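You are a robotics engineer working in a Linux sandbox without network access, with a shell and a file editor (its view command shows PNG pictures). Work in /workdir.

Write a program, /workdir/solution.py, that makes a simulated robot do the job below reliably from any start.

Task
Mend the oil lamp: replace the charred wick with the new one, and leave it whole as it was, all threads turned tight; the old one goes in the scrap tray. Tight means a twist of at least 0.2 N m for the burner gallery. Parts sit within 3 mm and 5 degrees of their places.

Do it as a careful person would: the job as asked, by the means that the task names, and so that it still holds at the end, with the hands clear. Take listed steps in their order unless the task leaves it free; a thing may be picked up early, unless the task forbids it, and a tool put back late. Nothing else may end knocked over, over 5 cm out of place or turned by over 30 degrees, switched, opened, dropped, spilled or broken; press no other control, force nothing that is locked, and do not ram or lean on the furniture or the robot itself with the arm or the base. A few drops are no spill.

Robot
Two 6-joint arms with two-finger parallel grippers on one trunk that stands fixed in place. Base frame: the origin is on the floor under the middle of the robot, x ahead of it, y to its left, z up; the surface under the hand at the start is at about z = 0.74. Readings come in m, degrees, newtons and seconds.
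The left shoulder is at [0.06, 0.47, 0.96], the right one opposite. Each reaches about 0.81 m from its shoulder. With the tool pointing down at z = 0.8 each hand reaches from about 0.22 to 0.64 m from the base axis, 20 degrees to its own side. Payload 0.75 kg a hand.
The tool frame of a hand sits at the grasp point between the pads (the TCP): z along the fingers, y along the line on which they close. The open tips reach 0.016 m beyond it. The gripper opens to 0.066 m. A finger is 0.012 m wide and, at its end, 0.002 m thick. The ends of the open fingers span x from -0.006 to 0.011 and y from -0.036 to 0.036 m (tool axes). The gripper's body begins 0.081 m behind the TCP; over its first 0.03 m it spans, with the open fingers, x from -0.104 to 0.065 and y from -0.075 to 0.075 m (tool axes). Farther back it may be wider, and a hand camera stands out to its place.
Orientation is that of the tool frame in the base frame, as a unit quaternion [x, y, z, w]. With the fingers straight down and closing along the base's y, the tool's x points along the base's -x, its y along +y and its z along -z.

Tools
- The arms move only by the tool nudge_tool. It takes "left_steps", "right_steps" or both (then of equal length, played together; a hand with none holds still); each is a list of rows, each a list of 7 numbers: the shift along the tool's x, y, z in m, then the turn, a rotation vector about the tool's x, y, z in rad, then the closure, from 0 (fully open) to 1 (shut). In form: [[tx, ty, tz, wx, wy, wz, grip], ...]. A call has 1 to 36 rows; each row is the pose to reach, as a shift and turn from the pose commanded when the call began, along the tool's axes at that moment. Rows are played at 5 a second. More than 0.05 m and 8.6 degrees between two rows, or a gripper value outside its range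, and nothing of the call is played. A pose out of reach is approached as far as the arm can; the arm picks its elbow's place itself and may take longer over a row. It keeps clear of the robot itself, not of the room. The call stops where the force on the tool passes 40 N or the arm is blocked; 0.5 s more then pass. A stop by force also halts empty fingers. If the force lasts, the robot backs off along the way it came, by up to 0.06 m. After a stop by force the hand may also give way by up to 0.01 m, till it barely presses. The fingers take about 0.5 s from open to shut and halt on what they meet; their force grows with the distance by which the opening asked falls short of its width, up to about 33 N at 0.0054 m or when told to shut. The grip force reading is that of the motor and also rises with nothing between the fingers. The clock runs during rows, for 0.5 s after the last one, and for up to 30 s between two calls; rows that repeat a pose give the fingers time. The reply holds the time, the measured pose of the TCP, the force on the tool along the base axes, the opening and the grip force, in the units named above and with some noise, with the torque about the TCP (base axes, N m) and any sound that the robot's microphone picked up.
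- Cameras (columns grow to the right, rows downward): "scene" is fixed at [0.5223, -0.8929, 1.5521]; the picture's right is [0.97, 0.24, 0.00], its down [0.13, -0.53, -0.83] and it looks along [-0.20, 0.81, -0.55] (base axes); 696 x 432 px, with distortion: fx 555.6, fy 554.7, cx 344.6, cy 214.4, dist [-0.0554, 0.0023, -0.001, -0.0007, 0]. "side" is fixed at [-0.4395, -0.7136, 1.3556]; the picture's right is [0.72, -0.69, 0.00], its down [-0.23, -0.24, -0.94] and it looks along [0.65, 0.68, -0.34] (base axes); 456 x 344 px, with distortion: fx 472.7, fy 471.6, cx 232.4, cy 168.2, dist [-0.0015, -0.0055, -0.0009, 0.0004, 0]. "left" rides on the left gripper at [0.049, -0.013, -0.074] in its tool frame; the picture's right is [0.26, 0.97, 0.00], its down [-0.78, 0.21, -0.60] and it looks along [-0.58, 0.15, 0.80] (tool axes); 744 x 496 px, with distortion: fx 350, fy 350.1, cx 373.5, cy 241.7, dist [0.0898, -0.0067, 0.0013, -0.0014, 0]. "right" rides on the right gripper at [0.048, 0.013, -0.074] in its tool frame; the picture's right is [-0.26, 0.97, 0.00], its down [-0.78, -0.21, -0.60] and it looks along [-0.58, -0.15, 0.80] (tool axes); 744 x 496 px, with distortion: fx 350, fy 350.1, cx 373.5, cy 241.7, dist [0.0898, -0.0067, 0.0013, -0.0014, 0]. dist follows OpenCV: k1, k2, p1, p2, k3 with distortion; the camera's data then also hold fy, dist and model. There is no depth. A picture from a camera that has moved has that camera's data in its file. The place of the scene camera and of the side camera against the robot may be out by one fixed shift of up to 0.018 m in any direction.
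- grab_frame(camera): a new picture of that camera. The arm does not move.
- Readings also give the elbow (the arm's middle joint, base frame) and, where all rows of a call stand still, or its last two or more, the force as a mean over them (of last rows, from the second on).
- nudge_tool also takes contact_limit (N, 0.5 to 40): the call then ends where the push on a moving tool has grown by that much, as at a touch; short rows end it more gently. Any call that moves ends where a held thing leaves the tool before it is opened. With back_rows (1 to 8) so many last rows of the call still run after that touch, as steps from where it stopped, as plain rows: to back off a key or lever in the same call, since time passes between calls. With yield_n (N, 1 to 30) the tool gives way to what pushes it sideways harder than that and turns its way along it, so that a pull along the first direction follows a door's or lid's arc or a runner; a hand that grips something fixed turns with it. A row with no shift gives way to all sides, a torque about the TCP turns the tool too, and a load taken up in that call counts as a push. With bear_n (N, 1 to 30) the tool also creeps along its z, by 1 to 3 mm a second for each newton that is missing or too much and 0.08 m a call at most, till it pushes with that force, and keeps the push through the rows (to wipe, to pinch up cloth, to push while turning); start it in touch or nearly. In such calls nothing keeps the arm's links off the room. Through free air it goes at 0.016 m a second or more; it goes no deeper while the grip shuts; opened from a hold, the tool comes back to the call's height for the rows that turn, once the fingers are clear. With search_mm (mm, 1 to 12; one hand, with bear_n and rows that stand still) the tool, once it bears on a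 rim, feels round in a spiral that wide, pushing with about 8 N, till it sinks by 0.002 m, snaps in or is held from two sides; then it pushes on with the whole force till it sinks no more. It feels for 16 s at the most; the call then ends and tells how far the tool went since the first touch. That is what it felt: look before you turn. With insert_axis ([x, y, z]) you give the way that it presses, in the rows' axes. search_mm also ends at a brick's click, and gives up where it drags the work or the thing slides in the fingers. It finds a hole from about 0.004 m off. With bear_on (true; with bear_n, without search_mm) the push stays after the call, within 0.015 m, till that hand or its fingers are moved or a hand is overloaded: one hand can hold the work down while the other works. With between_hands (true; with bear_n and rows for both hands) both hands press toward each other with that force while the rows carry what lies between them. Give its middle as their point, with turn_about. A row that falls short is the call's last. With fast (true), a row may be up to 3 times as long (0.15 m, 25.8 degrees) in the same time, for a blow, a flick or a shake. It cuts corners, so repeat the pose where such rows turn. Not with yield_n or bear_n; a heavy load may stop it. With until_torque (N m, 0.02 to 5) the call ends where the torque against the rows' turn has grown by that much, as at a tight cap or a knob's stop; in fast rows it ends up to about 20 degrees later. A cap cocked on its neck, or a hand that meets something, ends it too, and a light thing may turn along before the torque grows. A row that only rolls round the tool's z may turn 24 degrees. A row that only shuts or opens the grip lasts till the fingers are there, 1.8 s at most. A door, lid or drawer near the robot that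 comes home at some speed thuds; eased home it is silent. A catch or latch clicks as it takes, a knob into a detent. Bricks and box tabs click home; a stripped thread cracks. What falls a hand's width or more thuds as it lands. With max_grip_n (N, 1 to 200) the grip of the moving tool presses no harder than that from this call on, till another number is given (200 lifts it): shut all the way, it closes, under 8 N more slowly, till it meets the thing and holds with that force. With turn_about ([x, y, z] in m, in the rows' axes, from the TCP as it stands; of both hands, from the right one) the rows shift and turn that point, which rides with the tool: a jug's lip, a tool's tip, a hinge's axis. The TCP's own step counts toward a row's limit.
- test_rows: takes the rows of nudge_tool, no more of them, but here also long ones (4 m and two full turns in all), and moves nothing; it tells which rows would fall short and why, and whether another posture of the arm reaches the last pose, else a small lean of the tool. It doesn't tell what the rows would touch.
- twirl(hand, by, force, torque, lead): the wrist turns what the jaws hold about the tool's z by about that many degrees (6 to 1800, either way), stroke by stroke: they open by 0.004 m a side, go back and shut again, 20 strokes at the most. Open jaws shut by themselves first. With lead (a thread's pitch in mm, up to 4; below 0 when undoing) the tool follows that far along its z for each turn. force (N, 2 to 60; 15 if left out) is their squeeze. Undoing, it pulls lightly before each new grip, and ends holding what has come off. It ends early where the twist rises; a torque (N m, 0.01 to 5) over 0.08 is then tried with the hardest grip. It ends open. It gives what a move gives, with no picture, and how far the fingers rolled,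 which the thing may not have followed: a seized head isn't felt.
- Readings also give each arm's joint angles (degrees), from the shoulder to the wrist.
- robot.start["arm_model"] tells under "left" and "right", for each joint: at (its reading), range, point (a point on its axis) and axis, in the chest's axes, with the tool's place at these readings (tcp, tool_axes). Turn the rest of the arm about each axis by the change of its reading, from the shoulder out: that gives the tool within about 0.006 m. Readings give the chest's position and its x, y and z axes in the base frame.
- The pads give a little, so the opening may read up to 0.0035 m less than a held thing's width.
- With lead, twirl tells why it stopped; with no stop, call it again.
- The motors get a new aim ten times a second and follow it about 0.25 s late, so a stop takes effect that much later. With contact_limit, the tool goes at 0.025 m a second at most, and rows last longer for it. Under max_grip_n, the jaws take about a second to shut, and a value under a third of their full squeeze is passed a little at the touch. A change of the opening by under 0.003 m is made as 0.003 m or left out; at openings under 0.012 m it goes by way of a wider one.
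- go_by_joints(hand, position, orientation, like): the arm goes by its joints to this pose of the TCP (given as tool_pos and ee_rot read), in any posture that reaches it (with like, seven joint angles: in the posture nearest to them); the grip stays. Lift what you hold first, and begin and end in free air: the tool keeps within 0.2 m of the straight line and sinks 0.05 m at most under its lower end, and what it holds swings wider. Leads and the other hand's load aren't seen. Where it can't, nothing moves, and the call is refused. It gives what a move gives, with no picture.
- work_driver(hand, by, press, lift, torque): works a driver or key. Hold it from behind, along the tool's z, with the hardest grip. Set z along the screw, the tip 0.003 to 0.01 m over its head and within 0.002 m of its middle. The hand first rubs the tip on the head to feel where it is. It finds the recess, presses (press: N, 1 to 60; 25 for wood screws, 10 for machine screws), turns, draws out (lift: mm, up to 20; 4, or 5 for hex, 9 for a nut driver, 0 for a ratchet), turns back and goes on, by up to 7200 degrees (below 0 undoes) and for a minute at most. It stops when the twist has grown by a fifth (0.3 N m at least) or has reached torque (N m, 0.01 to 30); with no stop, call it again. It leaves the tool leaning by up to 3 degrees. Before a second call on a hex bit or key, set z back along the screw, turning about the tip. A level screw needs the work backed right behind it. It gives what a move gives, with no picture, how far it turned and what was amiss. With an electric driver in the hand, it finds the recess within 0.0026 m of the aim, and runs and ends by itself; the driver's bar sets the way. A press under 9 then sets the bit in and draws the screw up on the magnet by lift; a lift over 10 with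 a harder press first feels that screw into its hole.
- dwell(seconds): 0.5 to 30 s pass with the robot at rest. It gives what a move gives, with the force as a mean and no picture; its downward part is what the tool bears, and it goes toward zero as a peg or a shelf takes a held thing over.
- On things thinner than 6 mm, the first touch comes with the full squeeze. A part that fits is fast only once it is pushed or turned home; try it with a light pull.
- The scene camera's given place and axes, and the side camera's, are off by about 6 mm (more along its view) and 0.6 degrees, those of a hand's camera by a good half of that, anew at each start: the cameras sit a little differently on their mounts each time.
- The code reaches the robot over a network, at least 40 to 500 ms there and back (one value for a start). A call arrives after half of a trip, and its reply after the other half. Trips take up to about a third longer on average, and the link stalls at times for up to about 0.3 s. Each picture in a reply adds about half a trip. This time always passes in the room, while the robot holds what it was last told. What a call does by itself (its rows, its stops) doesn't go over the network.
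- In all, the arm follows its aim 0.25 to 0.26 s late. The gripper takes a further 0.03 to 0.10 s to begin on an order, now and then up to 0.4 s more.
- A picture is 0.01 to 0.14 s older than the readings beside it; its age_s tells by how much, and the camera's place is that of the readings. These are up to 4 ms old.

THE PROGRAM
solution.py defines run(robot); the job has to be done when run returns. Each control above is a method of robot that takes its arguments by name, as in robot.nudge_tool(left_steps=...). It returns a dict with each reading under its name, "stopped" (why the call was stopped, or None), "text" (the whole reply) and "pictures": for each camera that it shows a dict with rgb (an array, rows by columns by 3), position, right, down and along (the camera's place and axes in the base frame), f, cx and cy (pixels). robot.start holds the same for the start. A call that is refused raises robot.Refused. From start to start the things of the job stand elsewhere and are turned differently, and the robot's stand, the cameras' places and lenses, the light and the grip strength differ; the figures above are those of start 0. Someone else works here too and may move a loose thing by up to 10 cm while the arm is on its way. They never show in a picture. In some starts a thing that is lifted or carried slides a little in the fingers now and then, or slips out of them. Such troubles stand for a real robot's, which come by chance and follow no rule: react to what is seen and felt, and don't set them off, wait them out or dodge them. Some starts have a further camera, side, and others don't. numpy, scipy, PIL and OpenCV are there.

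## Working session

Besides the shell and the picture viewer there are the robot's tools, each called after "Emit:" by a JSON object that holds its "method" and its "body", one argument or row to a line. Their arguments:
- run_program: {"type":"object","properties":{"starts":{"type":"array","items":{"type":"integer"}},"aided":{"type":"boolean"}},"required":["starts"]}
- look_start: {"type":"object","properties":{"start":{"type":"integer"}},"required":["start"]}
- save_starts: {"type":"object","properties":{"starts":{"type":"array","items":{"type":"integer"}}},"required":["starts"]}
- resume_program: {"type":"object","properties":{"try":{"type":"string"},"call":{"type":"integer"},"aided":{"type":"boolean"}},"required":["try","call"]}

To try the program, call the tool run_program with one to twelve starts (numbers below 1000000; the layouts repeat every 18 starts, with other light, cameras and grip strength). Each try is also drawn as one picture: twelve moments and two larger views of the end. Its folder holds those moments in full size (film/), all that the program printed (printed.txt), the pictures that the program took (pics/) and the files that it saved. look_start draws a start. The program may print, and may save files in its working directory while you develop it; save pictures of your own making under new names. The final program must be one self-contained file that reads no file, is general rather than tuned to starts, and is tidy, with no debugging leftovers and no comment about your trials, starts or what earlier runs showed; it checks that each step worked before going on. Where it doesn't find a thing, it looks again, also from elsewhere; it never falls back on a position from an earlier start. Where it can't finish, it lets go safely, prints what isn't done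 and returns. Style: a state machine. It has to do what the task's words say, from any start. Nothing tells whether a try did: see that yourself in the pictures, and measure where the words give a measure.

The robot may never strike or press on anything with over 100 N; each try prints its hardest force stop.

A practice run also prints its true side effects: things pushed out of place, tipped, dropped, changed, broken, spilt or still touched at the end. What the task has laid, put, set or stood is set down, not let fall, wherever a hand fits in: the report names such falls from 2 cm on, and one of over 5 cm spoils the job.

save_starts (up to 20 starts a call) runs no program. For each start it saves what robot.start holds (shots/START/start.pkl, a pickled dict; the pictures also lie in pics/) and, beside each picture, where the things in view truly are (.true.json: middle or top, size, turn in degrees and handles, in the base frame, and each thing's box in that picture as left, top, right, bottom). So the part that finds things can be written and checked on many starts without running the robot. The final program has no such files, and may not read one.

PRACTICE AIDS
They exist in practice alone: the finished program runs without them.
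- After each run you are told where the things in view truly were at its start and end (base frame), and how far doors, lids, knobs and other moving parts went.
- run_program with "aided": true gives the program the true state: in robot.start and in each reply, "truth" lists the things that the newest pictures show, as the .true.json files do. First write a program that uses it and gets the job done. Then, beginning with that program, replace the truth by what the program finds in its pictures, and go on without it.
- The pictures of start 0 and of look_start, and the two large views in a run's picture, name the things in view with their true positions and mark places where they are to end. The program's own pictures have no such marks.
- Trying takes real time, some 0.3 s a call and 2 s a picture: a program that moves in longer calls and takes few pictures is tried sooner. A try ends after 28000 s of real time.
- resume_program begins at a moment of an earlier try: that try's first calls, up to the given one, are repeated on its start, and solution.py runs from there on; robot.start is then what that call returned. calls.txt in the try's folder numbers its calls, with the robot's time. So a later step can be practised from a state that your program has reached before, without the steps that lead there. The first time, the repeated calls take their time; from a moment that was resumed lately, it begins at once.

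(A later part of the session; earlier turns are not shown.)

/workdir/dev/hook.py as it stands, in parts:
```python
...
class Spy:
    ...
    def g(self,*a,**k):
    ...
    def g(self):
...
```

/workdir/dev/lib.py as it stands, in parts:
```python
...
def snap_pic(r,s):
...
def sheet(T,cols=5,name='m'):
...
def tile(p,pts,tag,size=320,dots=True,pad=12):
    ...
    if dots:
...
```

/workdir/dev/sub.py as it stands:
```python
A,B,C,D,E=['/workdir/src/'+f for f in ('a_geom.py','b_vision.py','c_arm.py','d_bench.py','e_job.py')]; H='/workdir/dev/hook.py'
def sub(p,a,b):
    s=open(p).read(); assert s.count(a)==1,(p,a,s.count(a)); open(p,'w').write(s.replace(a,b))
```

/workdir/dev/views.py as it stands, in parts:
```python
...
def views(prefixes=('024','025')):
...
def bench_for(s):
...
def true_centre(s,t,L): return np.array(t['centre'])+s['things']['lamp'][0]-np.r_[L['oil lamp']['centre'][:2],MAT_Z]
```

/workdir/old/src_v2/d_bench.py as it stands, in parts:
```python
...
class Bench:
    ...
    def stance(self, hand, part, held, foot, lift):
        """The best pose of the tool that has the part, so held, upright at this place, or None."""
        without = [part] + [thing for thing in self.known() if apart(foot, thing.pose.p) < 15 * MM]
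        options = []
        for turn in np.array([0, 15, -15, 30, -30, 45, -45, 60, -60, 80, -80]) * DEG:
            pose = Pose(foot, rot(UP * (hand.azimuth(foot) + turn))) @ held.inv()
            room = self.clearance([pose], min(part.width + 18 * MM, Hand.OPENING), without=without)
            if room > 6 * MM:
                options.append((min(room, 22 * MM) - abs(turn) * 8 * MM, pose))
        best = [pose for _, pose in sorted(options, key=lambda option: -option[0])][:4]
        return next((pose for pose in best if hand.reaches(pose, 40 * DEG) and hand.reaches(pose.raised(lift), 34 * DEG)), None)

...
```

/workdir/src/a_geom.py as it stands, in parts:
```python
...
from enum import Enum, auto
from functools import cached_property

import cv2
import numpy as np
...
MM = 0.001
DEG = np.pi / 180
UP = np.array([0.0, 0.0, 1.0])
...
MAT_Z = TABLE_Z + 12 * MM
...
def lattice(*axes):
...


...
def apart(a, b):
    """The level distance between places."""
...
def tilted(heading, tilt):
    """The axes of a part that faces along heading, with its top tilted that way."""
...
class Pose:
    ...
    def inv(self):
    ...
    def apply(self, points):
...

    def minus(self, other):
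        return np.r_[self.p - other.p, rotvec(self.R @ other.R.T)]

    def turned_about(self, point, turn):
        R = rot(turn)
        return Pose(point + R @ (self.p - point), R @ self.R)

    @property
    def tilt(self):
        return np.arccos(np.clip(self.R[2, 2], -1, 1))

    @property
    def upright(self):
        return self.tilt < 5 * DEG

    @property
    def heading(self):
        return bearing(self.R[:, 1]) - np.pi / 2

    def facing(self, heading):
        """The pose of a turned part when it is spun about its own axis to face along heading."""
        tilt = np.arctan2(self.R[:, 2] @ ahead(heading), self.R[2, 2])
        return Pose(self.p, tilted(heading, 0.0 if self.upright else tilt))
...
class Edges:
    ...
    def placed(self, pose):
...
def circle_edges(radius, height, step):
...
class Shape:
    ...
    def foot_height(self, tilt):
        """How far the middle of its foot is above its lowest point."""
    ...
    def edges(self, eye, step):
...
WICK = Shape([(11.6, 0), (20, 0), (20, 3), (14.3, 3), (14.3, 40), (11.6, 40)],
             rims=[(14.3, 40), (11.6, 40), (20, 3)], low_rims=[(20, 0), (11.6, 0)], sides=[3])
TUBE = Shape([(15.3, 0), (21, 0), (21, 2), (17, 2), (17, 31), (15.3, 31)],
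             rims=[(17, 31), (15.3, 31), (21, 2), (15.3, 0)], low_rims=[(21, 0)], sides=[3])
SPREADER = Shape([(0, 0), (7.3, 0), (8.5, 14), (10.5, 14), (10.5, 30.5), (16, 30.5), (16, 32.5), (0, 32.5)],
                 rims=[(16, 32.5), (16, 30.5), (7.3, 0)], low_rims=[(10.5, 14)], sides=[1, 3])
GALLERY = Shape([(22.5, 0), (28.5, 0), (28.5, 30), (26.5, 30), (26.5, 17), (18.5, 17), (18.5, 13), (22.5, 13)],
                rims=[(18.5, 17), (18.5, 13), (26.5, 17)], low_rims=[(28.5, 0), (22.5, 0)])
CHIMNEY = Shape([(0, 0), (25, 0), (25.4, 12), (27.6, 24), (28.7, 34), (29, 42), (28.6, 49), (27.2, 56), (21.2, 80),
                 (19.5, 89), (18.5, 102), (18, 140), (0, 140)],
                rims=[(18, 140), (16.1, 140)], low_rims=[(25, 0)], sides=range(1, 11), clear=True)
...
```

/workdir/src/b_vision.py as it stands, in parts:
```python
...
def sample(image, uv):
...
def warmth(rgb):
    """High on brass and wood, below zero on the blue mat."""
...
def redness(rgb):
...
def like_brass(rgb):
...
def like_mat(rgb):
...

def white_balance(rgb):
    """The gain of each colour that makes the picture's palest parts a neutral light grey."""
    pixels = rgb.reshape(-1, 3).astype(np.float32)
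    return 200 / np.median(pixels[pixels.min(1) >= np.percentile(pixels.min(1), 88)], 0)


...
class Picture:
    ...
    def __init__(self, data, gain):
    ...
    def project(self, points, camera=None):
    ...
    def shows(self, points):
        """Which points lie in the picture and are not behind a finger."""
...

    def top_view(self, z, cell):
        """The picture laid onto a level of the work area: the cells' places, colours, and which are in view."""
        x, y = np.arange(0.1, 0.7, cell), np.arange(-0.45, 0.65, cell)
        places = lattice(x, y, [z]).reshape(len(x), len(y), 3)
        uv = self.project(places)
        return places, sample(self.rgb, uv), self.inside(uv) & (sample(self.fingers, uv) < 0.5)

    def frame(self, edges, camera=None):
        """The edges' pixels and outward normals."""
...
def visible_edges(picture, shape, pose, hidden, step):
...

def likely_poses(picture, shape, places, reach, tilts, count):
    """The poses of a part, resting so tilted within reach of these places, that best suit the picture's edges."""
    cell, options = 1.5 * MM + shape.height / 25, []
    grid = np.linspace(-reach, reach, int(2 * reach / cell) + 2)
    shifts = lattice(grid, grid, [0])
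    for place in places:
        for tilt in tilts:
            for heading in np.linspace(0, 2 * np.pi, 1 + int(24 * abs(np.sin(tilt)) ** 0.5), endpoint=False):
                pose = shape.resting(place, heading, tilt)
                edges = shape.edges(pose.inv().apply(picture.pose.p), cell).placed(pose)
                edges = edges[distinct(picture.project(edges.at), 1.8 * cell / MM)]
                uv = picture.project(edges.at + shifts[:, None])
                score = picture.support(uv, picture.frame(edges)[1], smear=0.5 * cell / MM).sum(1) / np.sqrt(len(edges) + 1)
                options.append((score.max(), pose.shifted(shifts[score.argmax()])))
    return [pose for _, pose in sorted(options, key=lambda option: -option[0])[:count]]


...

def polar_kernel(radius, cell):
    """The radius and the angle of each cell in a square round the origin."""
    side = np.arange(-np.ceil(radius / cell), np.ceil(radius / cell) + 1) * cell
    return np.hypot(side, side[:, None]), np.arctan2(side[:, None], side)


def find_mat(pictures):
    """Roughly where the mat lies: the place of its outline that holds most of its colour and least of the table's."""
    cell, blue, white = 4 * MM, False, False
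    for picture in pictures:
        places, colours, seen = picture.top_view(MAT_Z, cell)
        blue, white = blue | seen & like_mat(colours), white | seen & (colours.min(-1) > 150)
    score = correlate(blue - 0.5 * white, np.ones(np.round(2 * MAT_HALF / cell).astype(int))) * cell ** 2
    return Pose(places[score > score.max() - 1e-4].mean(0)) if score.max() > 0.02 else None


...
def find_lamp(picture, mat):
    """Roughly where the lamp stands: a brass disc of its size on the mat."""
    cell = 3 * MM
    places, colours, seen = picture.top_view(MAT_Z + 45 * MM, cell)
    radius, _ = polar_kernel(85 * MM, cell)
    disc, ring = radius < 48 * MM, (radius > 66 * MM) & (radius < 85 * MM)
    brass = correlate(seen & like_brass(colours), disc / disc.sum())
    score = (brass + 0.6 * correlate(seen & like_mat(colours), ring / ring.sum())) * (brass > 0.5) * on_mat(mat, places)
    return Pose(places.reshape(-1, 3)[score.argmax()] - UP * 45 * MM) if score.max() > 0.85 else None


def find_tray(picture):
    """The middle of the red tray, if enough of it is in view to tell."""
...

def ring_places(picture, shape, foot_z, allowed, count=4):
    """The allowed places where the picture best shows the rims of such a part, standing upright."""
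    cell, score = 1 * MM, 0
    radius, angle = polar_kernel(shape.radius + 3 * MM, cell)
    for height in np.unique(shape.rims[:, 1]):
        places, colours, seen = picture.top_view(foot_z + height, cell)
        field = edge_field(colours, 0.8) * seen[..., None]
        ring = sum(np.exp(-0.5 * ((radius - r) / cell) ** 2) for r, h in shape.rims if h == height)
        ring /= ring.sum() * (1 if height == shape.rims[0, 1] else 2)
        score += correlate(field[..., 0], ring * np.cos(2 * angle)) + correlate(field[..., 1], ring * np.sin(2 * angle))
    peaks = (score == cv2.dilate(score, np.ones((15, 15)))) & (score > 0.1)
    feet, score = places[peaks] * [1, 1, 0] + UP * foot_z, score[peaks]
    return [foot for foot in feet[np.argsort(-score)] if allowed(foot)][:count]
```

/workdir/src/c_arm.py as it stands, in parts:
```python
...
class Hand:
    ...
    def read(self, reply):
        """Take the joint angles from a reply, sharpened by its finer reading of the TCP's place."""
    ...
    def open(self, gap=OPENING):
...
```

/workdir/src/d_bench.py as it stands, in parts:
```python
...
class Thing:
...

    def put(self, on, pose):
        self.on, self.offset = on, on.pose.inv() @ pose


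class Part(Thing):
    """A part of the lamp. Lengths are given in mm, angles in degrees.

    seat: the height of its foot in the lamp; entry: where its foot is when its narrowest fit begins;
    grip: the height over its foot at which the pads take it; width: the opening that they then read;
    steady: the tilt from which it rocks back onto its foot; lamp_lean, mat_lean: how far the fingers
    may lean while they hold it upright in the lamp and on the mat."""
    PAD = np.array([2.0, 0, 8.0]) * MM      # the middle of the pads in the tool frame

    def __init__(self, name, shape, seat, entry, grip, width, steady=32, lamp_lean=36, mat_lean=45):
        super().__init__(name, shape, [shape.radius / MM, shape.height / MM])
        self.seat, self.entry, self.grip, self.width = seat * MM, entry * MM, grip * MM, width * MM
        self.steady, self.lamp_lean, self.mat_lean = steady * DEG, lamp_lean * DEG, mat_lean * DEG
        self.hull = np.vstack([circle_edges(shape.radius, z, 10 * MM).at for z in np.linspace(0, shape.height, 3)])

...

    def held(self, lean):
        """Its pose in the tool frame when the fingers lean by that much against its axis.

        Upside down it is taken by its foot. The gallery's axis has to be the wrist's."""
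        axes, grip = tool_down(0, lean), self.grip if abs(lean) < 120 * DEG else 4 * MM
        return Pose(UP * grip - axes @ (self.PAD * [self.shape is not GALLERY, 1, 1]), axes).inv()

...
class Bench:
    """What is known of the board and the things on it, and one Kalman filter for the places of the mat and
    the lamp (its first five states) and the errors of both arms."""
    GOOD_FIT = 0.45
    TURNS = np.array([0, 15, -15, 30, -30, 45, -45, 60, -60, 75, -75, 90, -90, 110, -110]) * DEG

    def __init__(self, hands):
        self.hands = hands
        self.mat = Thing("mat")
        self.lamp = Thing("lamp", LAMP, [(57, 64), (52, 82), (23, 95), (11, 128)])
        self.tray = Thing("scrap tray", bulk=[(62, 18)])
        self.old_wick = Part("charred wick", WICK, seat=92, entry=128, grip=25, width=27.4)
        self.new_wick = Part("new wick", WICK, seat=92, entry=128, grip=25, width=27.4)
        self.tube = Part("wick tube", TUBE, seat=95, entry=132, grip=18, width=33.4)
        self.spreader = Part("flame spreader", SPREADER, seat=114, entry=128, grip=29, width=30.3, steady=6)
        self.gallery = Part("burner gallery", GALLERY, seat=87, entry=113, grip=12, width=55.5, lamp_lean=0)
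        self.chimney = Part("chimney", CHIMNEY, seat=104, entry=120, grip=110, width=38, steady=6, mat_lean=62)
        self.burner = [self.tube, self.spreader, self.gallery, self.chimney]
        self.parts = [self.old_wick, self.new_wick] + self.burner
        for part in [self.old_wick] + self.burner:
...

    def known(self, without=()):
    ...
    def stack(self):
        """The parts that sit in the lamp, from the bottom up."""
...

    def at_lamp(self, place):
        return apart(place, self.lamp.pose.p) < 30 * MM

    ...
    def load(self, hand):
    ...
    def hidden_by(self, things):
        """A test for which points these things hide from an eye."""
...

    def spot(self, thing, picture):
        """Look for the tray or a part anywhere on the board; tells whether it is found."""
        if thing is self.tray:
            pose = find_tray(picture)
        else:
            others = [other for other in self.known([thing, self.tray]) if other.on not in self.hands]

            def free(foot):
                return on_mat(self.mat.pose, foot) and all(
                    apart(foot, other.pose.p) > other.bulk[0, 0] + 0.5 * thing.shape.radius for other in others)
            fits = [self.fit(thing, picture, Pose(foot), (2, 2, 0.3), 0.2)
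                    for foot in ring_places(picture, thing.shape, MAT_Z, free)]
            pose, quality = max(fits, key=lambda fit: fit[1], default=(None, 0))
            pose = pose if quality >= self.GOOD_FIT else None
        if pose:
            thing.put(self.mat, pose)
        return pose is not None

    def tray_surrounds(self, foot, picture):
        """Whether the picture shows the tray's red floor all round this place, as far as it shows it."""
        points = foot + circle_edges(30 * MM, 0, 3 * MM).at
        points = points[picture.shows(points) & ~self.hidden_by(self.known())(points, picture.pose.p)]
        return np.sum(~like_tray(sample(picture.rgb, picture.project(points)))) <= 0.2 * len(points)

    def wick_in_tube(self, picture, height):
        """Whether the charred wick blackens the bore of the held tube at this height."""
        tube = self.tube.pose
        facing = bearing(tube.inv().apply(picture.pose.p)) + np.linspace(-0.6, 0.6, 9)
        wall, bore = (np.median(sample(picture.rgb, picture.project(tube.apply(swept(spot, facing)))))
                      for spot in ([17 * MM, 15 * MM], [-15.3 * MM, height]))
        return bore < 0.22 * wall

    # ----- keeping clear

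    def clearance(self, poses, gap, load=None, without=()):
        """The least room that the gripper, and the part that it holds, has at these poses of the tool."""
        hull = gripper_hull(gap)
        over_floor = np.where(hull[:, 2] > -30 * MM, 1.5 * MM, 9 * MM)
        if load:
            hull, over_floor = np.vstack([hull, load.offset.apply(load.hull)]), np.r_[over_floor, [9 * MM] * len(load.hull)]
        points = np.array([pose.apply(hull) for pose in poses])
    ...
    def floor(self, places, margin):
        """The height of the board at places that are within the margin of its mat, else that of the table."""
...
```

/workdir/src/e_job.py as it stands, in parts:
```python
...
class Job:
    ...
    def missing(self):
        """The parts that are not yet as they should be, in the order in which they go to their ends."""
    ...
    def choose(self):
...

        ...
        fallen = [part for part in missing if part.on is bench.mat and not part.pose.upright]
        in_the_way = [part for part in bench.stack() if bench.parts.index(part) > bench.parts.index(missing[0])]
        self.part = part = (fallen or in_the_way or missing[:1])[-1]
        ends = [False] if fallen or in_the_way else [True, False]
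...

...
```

```bash
cd /workdir && python3 - <<'E'
exec(open('/workdir/dev/sub.py').read())
sub(A,"from functools import cached_property\n","from functools import cached_property\nfrom itertools import islice\n")
sub(B,'''def white_balance(rgb):''','''def brassy(colours):
    return np.mean(like_brass(colours)) > 0.2


def sooty(colours):
    return np.percentile(colours.min(1), 85) < 85


def pale(colours):
    return not sooty(colours)


def grey(colours):
    return np.median(warmth(colours)) < 0.06


def white_balance(rgb):''')
sub(B,"def likely_poses(picture, shape, places, reach, tilts, count):","def likely_poses(picture, shape, places, reach, tilts):")
sub(B,'''"""The poses of a part, resting so tilted within reach of these places, that best suit the picture's edges."""''','''"""Poses of a part that rests, so tilted, within reach of these places; first those that best suit the edges."""''')
sub(B,"key=lambda option: -option[0])[:count]]","key=lambda option: -option[0])]")
s=open(B).read(); s=s[:s.index('\n\ndef ring_places(')]; 
i,j=s.index('def polar_kernel('),s.index('def find_mat('); s=s[:i]+s[j:]
s=s.replace("    radius, _ = polar_kernel(85 * MM, cell)\n","    side = np.arange(-29, 30) * cell\n    radius = np.hypot(side, side[:, None])\n")
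open(B,'w').write(s)
sub(D,'''    seat: the height of its foot in the lamp; entry''','''    looks: a test of its colours; seat: the height of its foot in the lamp; entry''')
sub(D,"def __init__(self, name, shape, seat,","def __init__(self, name, shape, looks, seat,")
sub(D,"        self.seat, self.entry, self.grip, self.width =","        self.looks = looks\n        self.seat, self.entry, self.grip, self.width =")
for n,l in (('"charred wick", WICK','sooty'),('"new wick", WICK','pale'),('"wick tube", TUBE','grey'),('"flame spreader", SPREADER','brassy'),('"burner gallery", GALLERY','brassy'),('"chimney", CHIMNEY','grey')): sub(D,n+',',n+', '+l+',')
sub(D,'''    def held(self, lean):''','''    @property
    def falls(self):
        """The tilts at which it may come to rest when it falls over; the chimney may lean on something."""
        if self.shape is CHIMNEY:
            return np.array([55, 75, 95, 105]) * DEG
        return [np.pi] if self.shape is GALLERY else [self.shape.lying, np.pi]

    def held(self, lean):''')
sub(D,'''    def put(self, on, pose):''','''    @property
    def middle(self):
        return self.pose.apply(UP * self.bulk[:, 1].max() / 2)

    def put(self, on, pose):''')
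s=open(D).read(); i,j=s.index('    def spot(self'),s.index('    def tray_surrounds(')
s=s[:i]+'''    def spot(self, thing, picture):
        """Look for the tray or a part, anywhere and in any pose; tells whether it is found."""
        pose = find_tray(picture) if thing is self.tray else self.locate(thing, picture)
        if pose:
            thing.put(self.lamp if self.at_lamp(pose.p) else self.mat, pose)
            if thing is self.old_wick and apart(thing.middle, self.tray.pose.p) < 35 * MM:
                thing.put(self.tray, pose)
        return pose is not None

    def locate(self, part, picture):
        """The pose in which the picture clearly shows the part, or None."""
        best = None, self.CLEAR_FIT
        for guesses, slack, tilt in self.guesses(part, picture):
            fits = [self.fit(part, picture, guess, slack, tilt) for guess in guesses]
            fits.sort(key=lambda fit: -fit[1])
            fits += [self.fit(part, picture, pose, slack / 2, tilt / 2) for pose, _ in fits[:4]]
            best = max([best] + [fit for fit in fits if self.plausible(part, fit[0], picture)], key=lambda fit: fit[1])
            if best[1] > 0.8:
                break
        return best[0]

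    def guesses(self, part, picture):
        """Poses to try, with how far off they may be: standing on the board, caught in the lamp, fallen over."""
        shape, lamp = part.shape, self.lamp.pose.p
        places = self.mat.pose.apply(lattice(np.arange(-0.175, 0.13, 0.05), np.arange(-0.425, 0.43, 0.05), [0]))
        places[:, 2] = self.floor(places, 8 * MM)
        places, slack = places[picture.shows(places + UP * 20 * MM)], 1.5 + shape.height / MM / 50

        def best(tilts, count):
            poses = likely_poses(picture, shape, places, 25 * MM, tilts)
            return islice((pose for pose in poses if self.plausible(part, pose, picture)), count)

        yield best([0.0], 4), slack * np.array([1, 1, 0.15]), 0.2
        if part.on is not self.mat and picture.shows(lamp[None] + UP * part.entry)[0]:
            yield [Pose(lamp + UP * height) for height in (part.seat, part.entry)], np.array([1.5, 1.5, 2]), 0.5
            yield [Pose(lamp + UP * (part.seat + shape.foot_height(tilt)), tilted(heading, tilt)) for heading, tilt
                   in lattice(np.arange(0, 360, 30), [9, 19, 28]) * DEG], np.array([6, 6, 4]), 3
        yield best(part.falls, 24), slack * np.array([1, 1, 1.4 if shape is CHIMNEY else 0.5]), 4

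    def plausible(self, part, pose, picture):
        """Whether the part in this pose would be mostly in view, have its colours, and not be inside another thing."""
        points = part.shape.edges(pose.inv().apply(picture.pose.p), 3 * MM).placed(pose).at
        shown = picture.shows(points)
        if shown.mean() < 0.6:
            return False
        uv, middle = picture.project(points[shown]), pose.apply(UP * part.shape.height / 2)
        inner = uv.mean(0) + (uv - uv.mean(0)) * np.resize([0.9, 0.75, 0.5, 0.85, 0.65], (len(uv), 1))
        if self.at_lamp(pose.p):
            return pose.p[2] > MAT_Z + part.seat - 4 * MM and (part is self.chimney or part.looks(sample(picture.rgb, inner)))
        others = self.known([part, self.tray])
        return (part.looks(sample(picture.rgb, inner)) and self.hidden_by(others)(points, picture.pose.p).mean() < 0.3
                and all(apart(middle, other.middle) > other.shape.radius + 0.4 * part.shape.radius for other in others))

'''+s[j:]
s=s.replace("    GOOD_FIT = 0.45\n","    GOOD_FIT, CLEAR_FIT = 0.45, 0.58        # for a part where it should be, and for one found anywhere\n")
open(D,'w').write(s)
E
cat > /tmp/t2.py <<'E'
exec(open('/workdir/dev/views.py').read())
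def allviews():
    yield from views()
    for r,a,z in (('019_start12',31,60),('019_start15',26,56),('019_start19',360,420)):
        S,log,st=load(r); last={}
        for s in S:
            last.update(s['truth'])
            if a<s['n']<z: yield r,s,'chimney',last['lamp chimney'],dict(last)
R=[]; Bench.CLEAR_FIT=0.3; FIT=Bench.fit; Q={}
def fit(b,*a):
    r=FIT(b,*a); Q[id(r[0])]=r; return r
Bench.fit=fit
for i,(r,s,n,t,L) in enumerate(allviews()):
    if i%2!=int(sys.argv[1]) or len(sys.argv)>2 and not eval(sys.argv[2]): continue
    p=snap_pic(r,s); b=bench_for(s); part=next(x for x in b.parts if x.name==n); c=true_centre(s,t,L); part.on=part.offset=None
    t0=time.time(); Q.clear(); pose=b.locate(part,p); q=Q[id(pose)][1] if pose else 0
    ok=pose and np.linalg.norm(pose.apply(UP*part.shape.height/2)-c)<(.018 if n=='chimney' else .007) and abs(pose.tilt/DEG-t['tilt'])<12
    R.append((r,s['n'],n,t['tilt'],c,bool(p.shows(c[None])[0]),q,bool(ok),pose and (pose.p,pose.R)))
    print(r[-2:],s['n'],n[-4:],t['tilt'],'in' if R[-1][5] else 'out','%.2f'%q,'' if ok else 'WRONG','%.0fs'%(time.time()-t0),flush=True)
pickle.dump(R,open('/tmp/cands%s.pkl'%sys.argv[1],'wb'))
E
export OMP_NUM_THREADS=1; timeout 560 python3 /tmp/t2.py 0 > /tmp/a & timeout 560 python3 /tmp/t2.py 1 > /tmp/b; wait; cat /tmp/a /tmp/b | sort -k3,3 -k4,4n -k1,1 -k2,2n | awk '!($4==0 && $6>0.8 && $7!="WRONG"){n++; printf "%s%s", $0, (n%4?" | ":"\n")}'
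```

```text
21 147 ader 74 in 0.52 WRONG 2s | 21 149 ader 74 in 0.82  5s | 21 151 ader 74 in 0.71 WRONG 3s | 21 153 ader 74 in 0.83  3s
22 138 ader 74 in 0.56  3s | 22 140 ader 74 in 0.68  3s | 22 142 ader 74 in 0.69  3s | 22 144 ader 74 in 0.77  5s
29 158 ader 74 in 0.66  3s | 29 160 ader 74 in 0.81  4s | 29 162 ader 74 in 0.77  5s | 29 164 ader 74 in 0.78  6s
21 123 lery 0 in 0.78  0s | 21 125 lery 0 in 0.79  1s | 22 114 lery 0 in 0.79  1s | 22 116 lery 0 in 0.77  1s
22 118 lery 0 in 0.70  1s | 29 135 lery 0 in 0.68  2s | 29 137 lery 0 in 0.69  1s | 30 127 lery 0 in 0.89 WRONG 3s
30 133 lery 0 out 0.79 WRONG 3s | 23 69 mney 0 in 0.58 WRONG 14s | 24 66 mney 0 in 0.80  1s | 24 68 mney 0 in 0.74  18s
24 70 mney 0 in 0.71  17s | 24 72 mney 0 in 0.72  21s | 26 64 mney 0 in 0.77  16s | 28 73 mney 0 in 0.75  19s
31 65 mney 0 in 0.49 WRONG 12s | 12 45 mney 9 in 0.43 WRONG 14s | 15 32 mney 18 in 0.77  15s | 15 34 mney 18 in 0.73  16s
15 36 mney 18 in 0.51  18s | 15 38 mney 18 in 0.56  19s | 12 37 mney 20 in 0.86  5s | 12 39 mney 20 in 0.85  5s
12 41 mney 20 in 0.79  18s | 12 43 mney 20 in 0.62  19s | 15 42 mney 21 in 0.39 WRONG 18s | 15 44 mney 21 out 0.47 WRONG 12s
15 46 mney 21 in 0.48 WRONG 16s | 15 48 mney 21 in 0.69  13s | 15 50 mney 21 out 0.40 WRONG 10s | 15 52 mney 21 out 0.44 WRONG 11s
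15 54 mney 21 out 0.41 WRONG 7s | 15 40 mney 24 in 0.50  14s | 12 47 mney 27 in 0.48 WRONG 18s | 12 47 mney 27 in 0.48 WRONG 18s
12 49 mney 27 out 0.45 WRONG 15s | 12 51 mney 27 in 0.56 WRONG 16s | 12 53 mney 27 in 0.74  15s | 12 55 mney 27 out 0.39 WRONG 10s
12 57 mney 27 out 0.43 WRONG 12s | 12 59 mney 27 out 0.35 WRONG 8s | 32 70 mney 56 out 0.43 WRONG 12s | 32 72 mney 56 out 0.47 WRONG 12s
32 74 mney 56 in 0.45 WRONG 16s | 32 76 mney 56 in 0.53 WRONG 9s | 22 59 mney 65 out 0.49 WRONG 14s | 19 366 mney 100 in 0.40 WRONG 8s
19 368 mney 100 out 0.33 WRONG 5s | 19 370 mney 100 in 0.59  10s | 19 372 mney 100 out 0.39 WRONG 10s | 19 374 mney 100 out 0.46 WRONG 15s
19 376 mney 100 out 0.49 WRONG 13s | 19 378 mney 100 in 0.50  9s | 19 380 mney 100 out 0.46 WRONG 11s | 19 382 mney 100 out 0.31 WRONG 7s
19 384 mney 100 out 0.43 WRONG 18s | 19 386 mney 100 out 0.47 WRONG 7s | 19 388 mney 100 in 0.42 WRONG 6s | 19 390 mney 100 out 0.33 WRONG 9s
19 392 mney 100 out 0.44 WRONG 10s | 19 394 mney 100 out 0.39 WRONG 14s | 19 396 mney 100 in 0.42 WRONG 10s | 19 398 mney 100 out 0.43 WRONG 10s
19 400 mney 100 out 0.37 WRONG 12s | 19 402 mney 100 in 0.64  9s | 19 404 mney 100 out 0.44 WRONG 17s | 19 406 mney 100 out 0.54 WRONG 13s
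19 408 mney 100 out 0.39 WRONG 5s | 19 410 mney 100 out 0.53 WRONG 18s | 19 412 mney 100 out 0.52 WRONG 11s | 19 414 mney 100 out 0.54 WRONG 13s
19 416 mney 100 out 0.67 WRONG 19s | 19 418 mney 100 out 0.46 WRONG 18s | 29 67 mney 104 in 0.47 WRONG 13s | 29 69 mney 104 in 0.52 WRONG 13s
29 71 mney 104 in 0.53  15s | 29 73 mney 104 in 0.57  10s | 29 198 tube 0 out 0.55 WRONG 3s | 30 185 tube 98 in 0.62 WRONG 8s
30 187 tube 98 in 0.70  4s | 30 189 tube 98 in 0.70  3s | 30 191 tube 98 in 0.71 WRONG 7s | 29 218 wick 0 in 0.80  3s
30 214 wick 0 out 0.42 WRONG 2s | 24 39 wick 99 out 0.30 WRONG 1s | 24 41 wick 99 in 0.94  3s | 24 43 wick 99 in 0.93  2s
24 45 wick 99 in 0.88  5s | 28 42 wick 99 in 0.81  2s | 28 44 wick 99 in 0.87 WRONG 2s | 28 46 wick 99 in 0.88 WRONG 2s
28 48 wick 99 in 0.89  3s | 
```

```bash
cd /workdir && cat > /tmp/t3.py <<'E'
exec(open('/workdir/dev/views.py').read())
R=sum((pickle.load(open('/tmp/cands%d.pkl'%i,'rb')) for i in (0,1)),[]); T=[]; LS={}
SH={x.name:x.shape for x in Bench([]).parts}
for r,n,name,tilt,c,inn,q,ok,pose in sorted(R,key=lambda x:(x[2],x[0],x[1])):
    if ok or not(q>0.53 or inn and name=='chimney' and tilt>30): continue
    sh=SH[name]; g=Pose(*pose)
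    if r not in LS: LS[r]=load(r)[0]
    s=next(s for s in LS[r] if s['n']==n); p=snap_pic(r,s)
    T.append(tile(p,visible_edges(p,sh,g,none,2*MM).at if q>.53 else c+circle_edges(.07,0,.01).at,'%s %d %.2f t%.0f %s'%(r[-2:],n,q,g.tilt/DEG,name[-4:]),266,pad=20))
sheet(T,6); print(len(T))
E
python3 /tmp/t3.py
```

```text
24
```

View /workdir/pics/m.jpg

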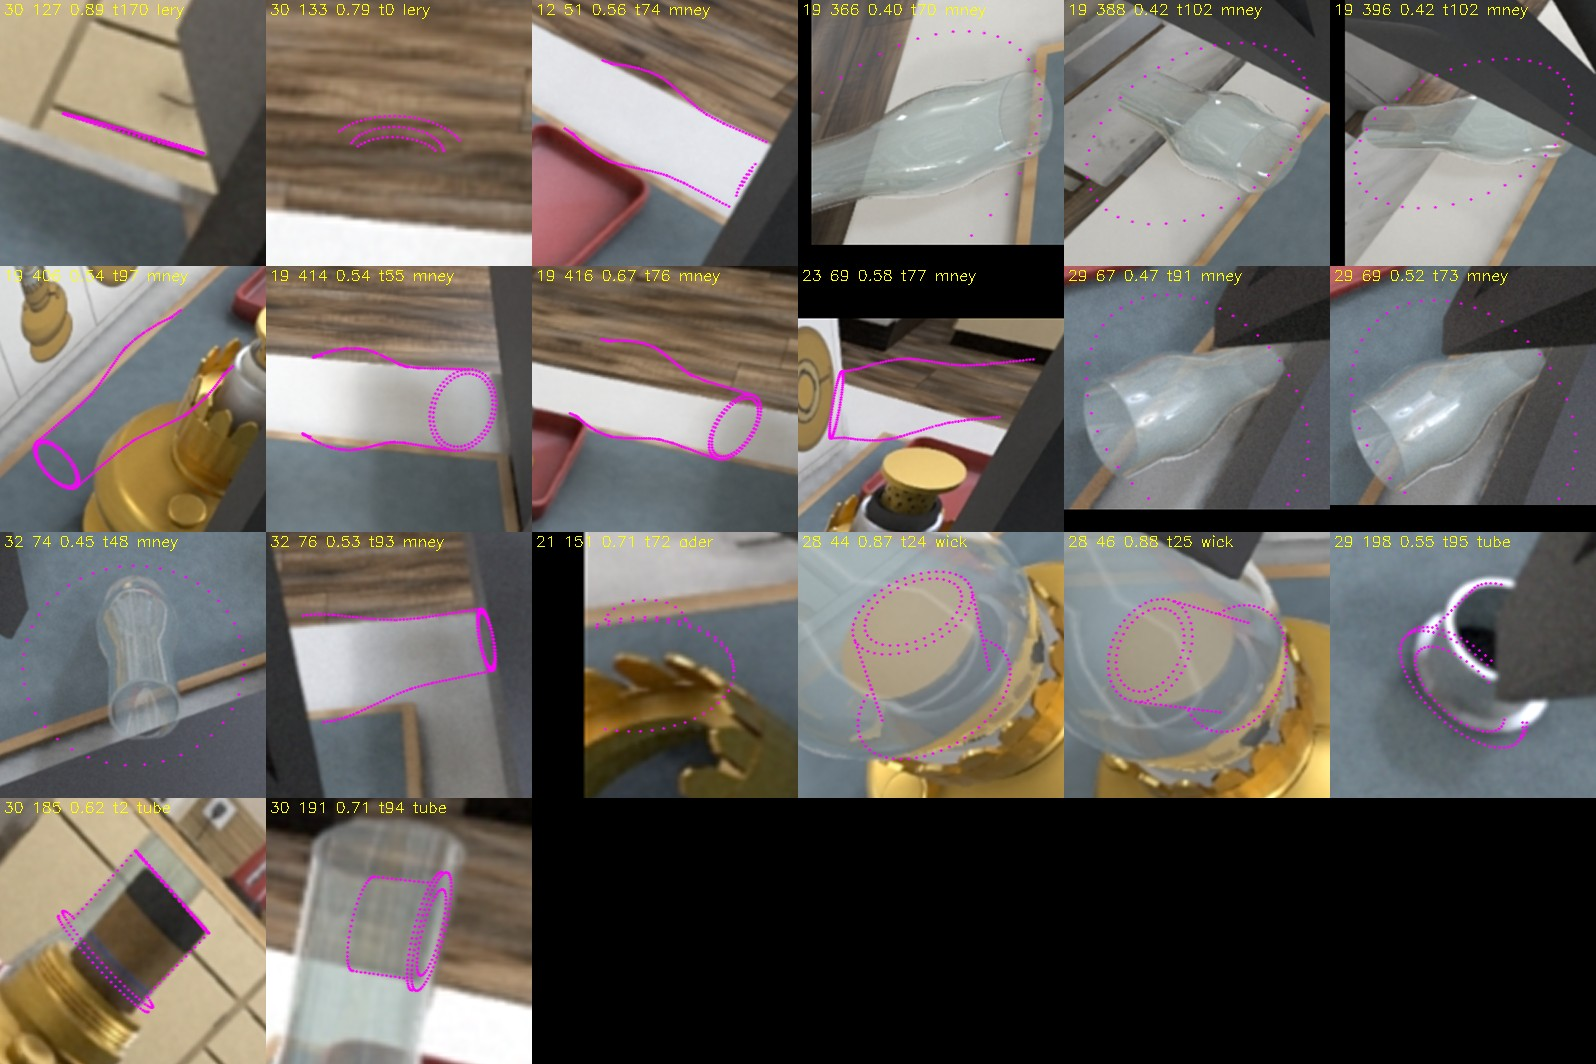

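```bash
cd /workdir && python3 - <<'E'
exec(open('/workdir/dev/sub.py').read())
sub(B,'''                uv = picture.project(edges.at + shifts[:, None])
                score = picture.support(uv, picture.frame(edges)[1], smear=0.5 * cell / MM).sum(1) / np.sqrt(len(edges) + 1)
''','''                left = (edges.at - pose.p) @ np.cross(pose.R[:, 2], pose.p - picture.pose.p) > 0
                support = picture.support(picture.project(edges.at + shifts[:, None]), picture.frame(edges)[1],
                                          smear=0.5 * cell / MM)
                score = np.minimum(support @ left, support @ ~left) / np.sqrt(len(edges) + 1)
''')
sub(B,'''    def top_view(self''','''    def overlooks(self, points):
        """Which points it shows steeply enough from above to find a part there."""
        return self.shows(points) & (apart(points, self.pose.p) < 1.15 * (self.pose.p[2] - points[..., 2]))

    def top_view(self''')
sub(D,"places[picture.shows(places + UP * 20 * MM)]","places[picture.overlooks(places + UP * 15 * MM)]")
sub(D,"        if part.on is not self.mat and picture.shows(lamp[None] + UP * part.entry)[0]:\n",
"""        if picture.overlooks(lamp + UP * part.seat) and all(other.seat < part.seat or self.before(other, part)
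                                                            for other in self.stack() if other is not part):
""")
sub(D,"all(other.seat < part.seat or self.before(other, part)\n                                                            for other in self.stack() if other is not part):","not self.in_the_way(part):")
sub(D,'''    def at_lamp(self''','''    def in_the_way(self, part):
        """The parts that have to come out of the lamp before this one can go in or come out."""
        return [other for other in self.stack() if other is not part
                and (other.shape is part.shape or self.parts.index(other) > self.parts.index(part))]

    def at_lamp(self''')
sub(E,"        in_the_way = [part for part in bench.stack() if bench.parts.index(part) > bench.parts.index(missing[0])]\n","        in_the_way = bench.in_the_way(missing[0])\n")
E
export OMP_NUM_THREADS=1; timeout 560 python3 /tmp/t2.py 0 > /tmp/a & timeout 560 python3 /tmp/t2.py 1 > /tmp/b; wait; cat /tmp/a /tmp/b | sort -k3,3 -k4,4n -k1,1 -k2,2n | awk '!($4==0 && $6>0.68 && $7!="WRONG") && !($5=="out" && $6<0.5){n++; printf "%s%s", $0, (n%4?" | ":"\n")}'
```

```text
21 147 ader 74 in 0.55 WRONG 2s | 21 149 ader 74 in 0.81  5s | 21 151 ader 74 in 0.77  3s | 21 153 ader 74 in 0.83  3s
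22 138 ader 74 in 0.57  2s | 22 140 ader 74 in 0.68  2s | 22 142 ader 74 in 0.69  3s | 22 144 ader 74 in 0.77  3s
29 158 ader 74 in 0.66  2s | 29 160 ader 74 in 0.81  3s | 29 162 ader 74 in 0.77  4s | 29 164 ader 74 in 0.79  4s
29 135 lery 0 in 0.68  2s | 30 133 lery 0 out 0.59 WRONG 3s | 23 69 mney 0 in 0.36 WRONG 8s | 31 65 mney 0 in 0.49 WRONG 11s
12 45 mney 9 in 0.43 WRONG 14s | 15 32 mney 18 in 0.77  15s | 15 34 mney 18 in 0.73  16s | 15 36 mney 18 in 0.51  17s
15 38 mney 18 in 0.56  21s | 12 37 mney 20 in 0.86  5s | 12 39 mney 20 in 0.85  5s | 12 41 mney 20 in 0.79  16s
12 43 mney 20 in 0.62  18s | 15 42 mney 21 in 0.39 WRONG 16s | 15 46 mney 21 in 0.48 WRONG 15s | 15 48 mney 21 in 0.69  13s
15 40 mney 24 in 0.50  15s | 12 47 mney 27 in 0.43 WRONG 14s | 12 47 mney 27 in 0.44 WRONG 14s | 12 49 mney 27 out 0.61 WRONG 10s
12 51 mney 27 in 0.44 WRONG 13s | 12 53 mney 27 in 0.74  12s | 32 74 mney 56 in 0.42 WRONG 9s | 32 76 mney 56 in 0.57 WRONG 7s
19 366 mney 100 in 0.44 WRONG 9s | 19 370 mney 100 in 0.51 WRONG 11s | 19 378 mney 100 in 0.48  10s | 19 380 mney 100 out 0.50 WRONG 13s
19 382 mney 100 out 0.59 WRONG 8s | 19 388 mney 100 in 0.42 WRONG 7s | 19 396 mney 100 in 0.45 WRONG 10s | 19 402 mney 100 in 0.62  9s
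19 406 mney 100 out 0.54 WRONG 8s | 19 412 mney 100 out 0.55 WRONG 11s | 19 414 mney 100 out 0.54 WRONG 10s | 29 67 mney 104 in 0.45 WRONG 10s
29 69 mney 104 in 0.49 WRONG 12s | 29 71 mney 104 in 0.53  11s | 29 73 mney 104 in 0.57  9s | 29 198 tube 0 out 0.55 WRONG 2s
30 185 tube 98 in 0.41 WRONG 2s | 30 187 tube 98 in 0.74  3s | 30 189 tube 98 in 0.70  3s | 30 191 tube 98 in 0.67  3s
30 214 wick 0 out 0.58 WRONG 2s | 24 41 wick 99 in 0.95  2s | 24 43 wick 99 in 0.93  2s | 24 45 wick 99 in 0.88  2s
28 42 wick 99 in 0.80  2s | 28 44 wick 99 in 0.83  3s | 28 46 wick 99 in 0.92  3s | 28 48 wick 99 in 0.90  3s
```

```bash
cd /workdir && cat > /tmp/t5.py <<'E'
exec(open('/workdir/dev/views.py').read())
T=[]
for r,n in (('025_start32',74),('025_start32',76),('025_start29',67),('025_start29',73),('019_start19',366),('019_start19',388),('019_start15',36),('019_start12',41),('024_start21',63),('025_start30',65)):
    s=next(s for s in load(r)[0] if s['n']==n); p=snap_pic(r,s); rgb=cv2.GaussianBlur(p.rgb,(0,0),2)
    g=np.clip(128-redness(rgb)*2500,0,255); w=np.clip(128+warmth(rgb)*1200,0,255)
    for im in (np.clip(p.rgb,0,255),np.dstack([g]*3),np.dstack([w]*3)): T.append(cv2.resize(im.astype(np.uint8)[::-1,::-1],(300,200),interpolation=cv2.INTER_AREA))
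sheet(T,6)
E
python3 /tmp/t5.py
```

```text
(no output)
```

View /workdir/pics/m.jpg

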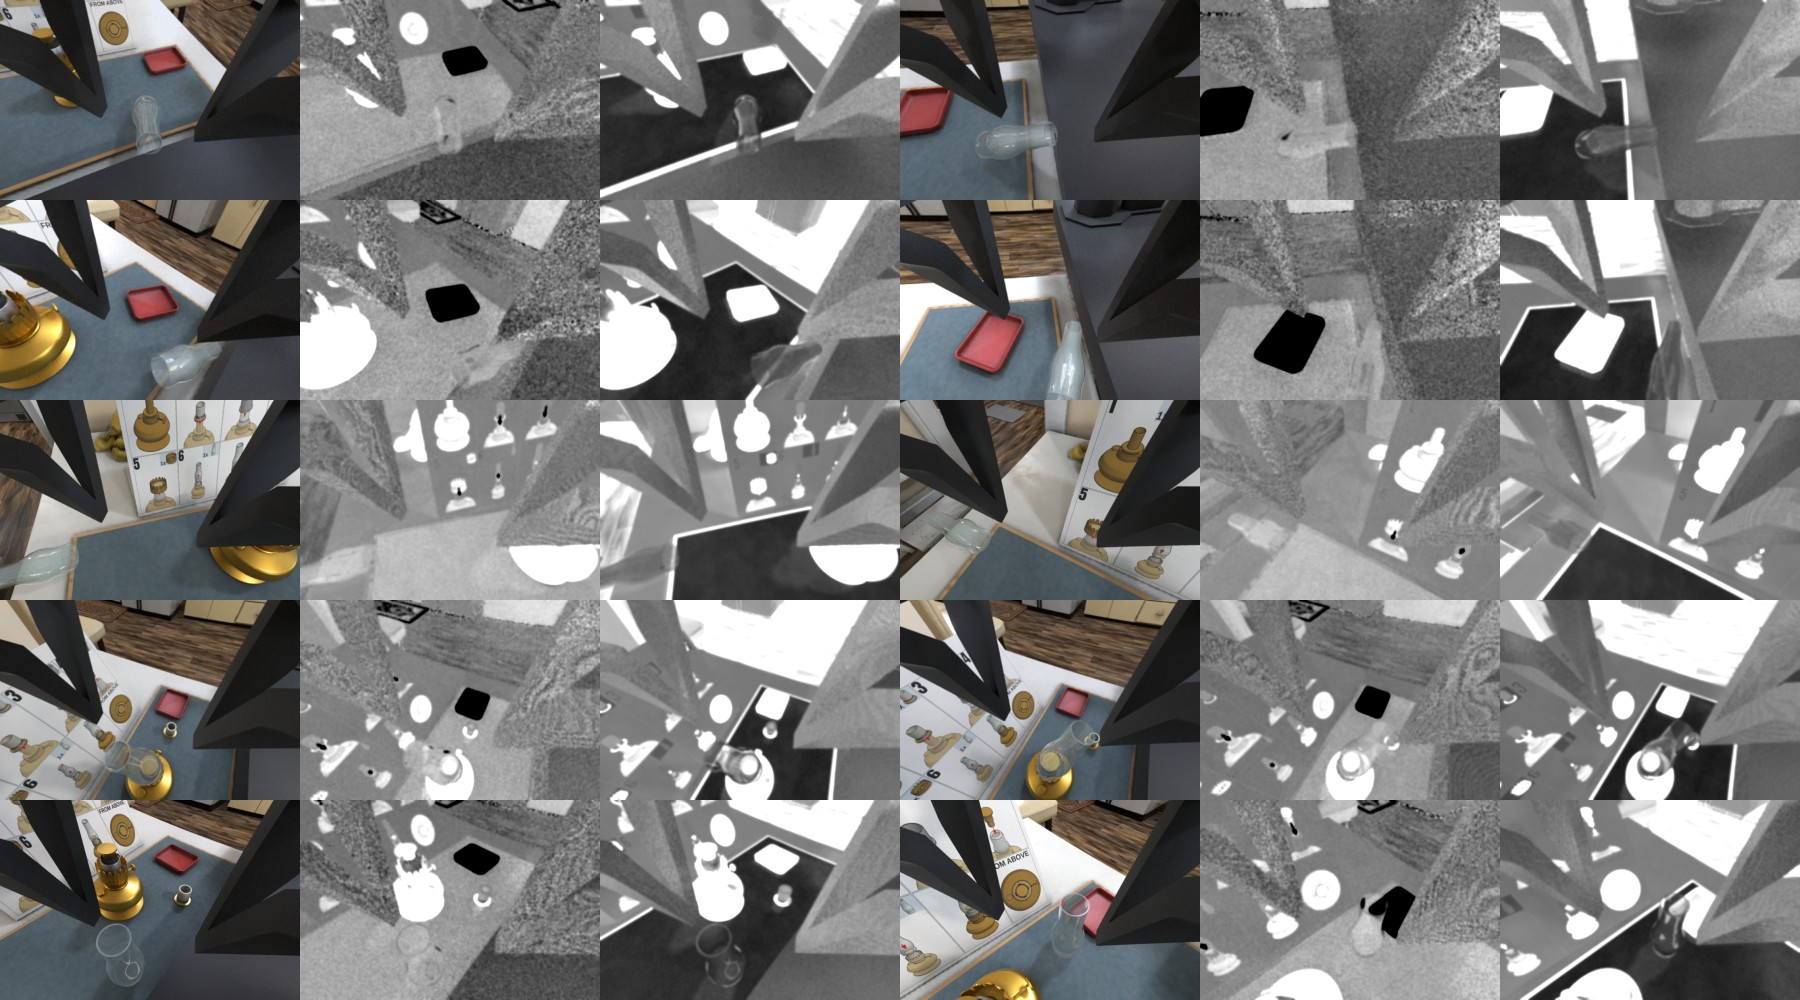

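```bash
cd /workdir && cat > /tmp/t6.py <<'E'
exec(open('/workdir/dev/views.py').read())
T=[]
def like_glass(rgb): return (redness(rgb)<-0.011)&(abs(warmth(rgb)+0.012)<0.04)
for r,n in (('025_start32',74),('025_start32',76),('025_start29',67),('025_start29',73),('019_start19',366),('019_start19',388),('019_start15',36),('019_start12',41),('024_start21',63),('025_start30',65),('025_start23',65),('025_start31',63),('025_start24',68),('025_start26',64),('025_start28',73)):
    s=next(s for s in load(r)[0] if s['n']==n); p=snap_pic(r,s); rgb=p.rgb
    m=like_mat(rgb)&(p.fingers==0); print(r,n,'mat',np.percentile(warmth(rgb)[m],[20,50,80]).round(3).tolist(),np.median(redness(rgb)[m]).round(3))
    im=np.clip(p.rgb,0,255); im[like_glass(rgb)]=(255,0,255)
    T.append(cv2.resize(im.astype(np.uint8)[::-1,::-1],(360,240),interpolation=cv2.INTER_AREA))
sheet(T,5)
E
python3 /tmp/t6.py
```

```text
025_start32 74 mat [-0.076, -0.067, -0.044] -0.01
025_start32 76 mat [-0.078, -0.069, -0.042] -0.01
025_start29 67 mat [-0.079, -0.073, -0.048] -0.012
025_start29 73 mat [-0.08, -0.074, -0.049] -0.011
019_start19 366 mat [-0.068, -0.064, -0.059] -0.023
019_start19 388 mat [-0.07, -0.066, -0.062] -0.024
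019_start15 36 mat [-0.077, -0.073, -0.068] -0.016
019_start12 41 mat [-0.083, -0.079, -0.066] -0.012
024_start21 63 mat [-0.073, -0.068, -0.058] -0.014
025_start30 65 mat [-0.078, -0.072, -0.056] -0.018
025_start23 65 mat [-0.076, -0.071, -0.063] -0.016
025_start31 63 mat [-0.071, -0.066, -0.051] -0.019
025_start24 68 mat [-0.072, -0.067, -0.056] -0.018
025_start26 64 mat [-0.075, -0.071, -0.065] -0.017
025_start28 73 mat [-0.072, -0.067, -0.06] -0.019
```

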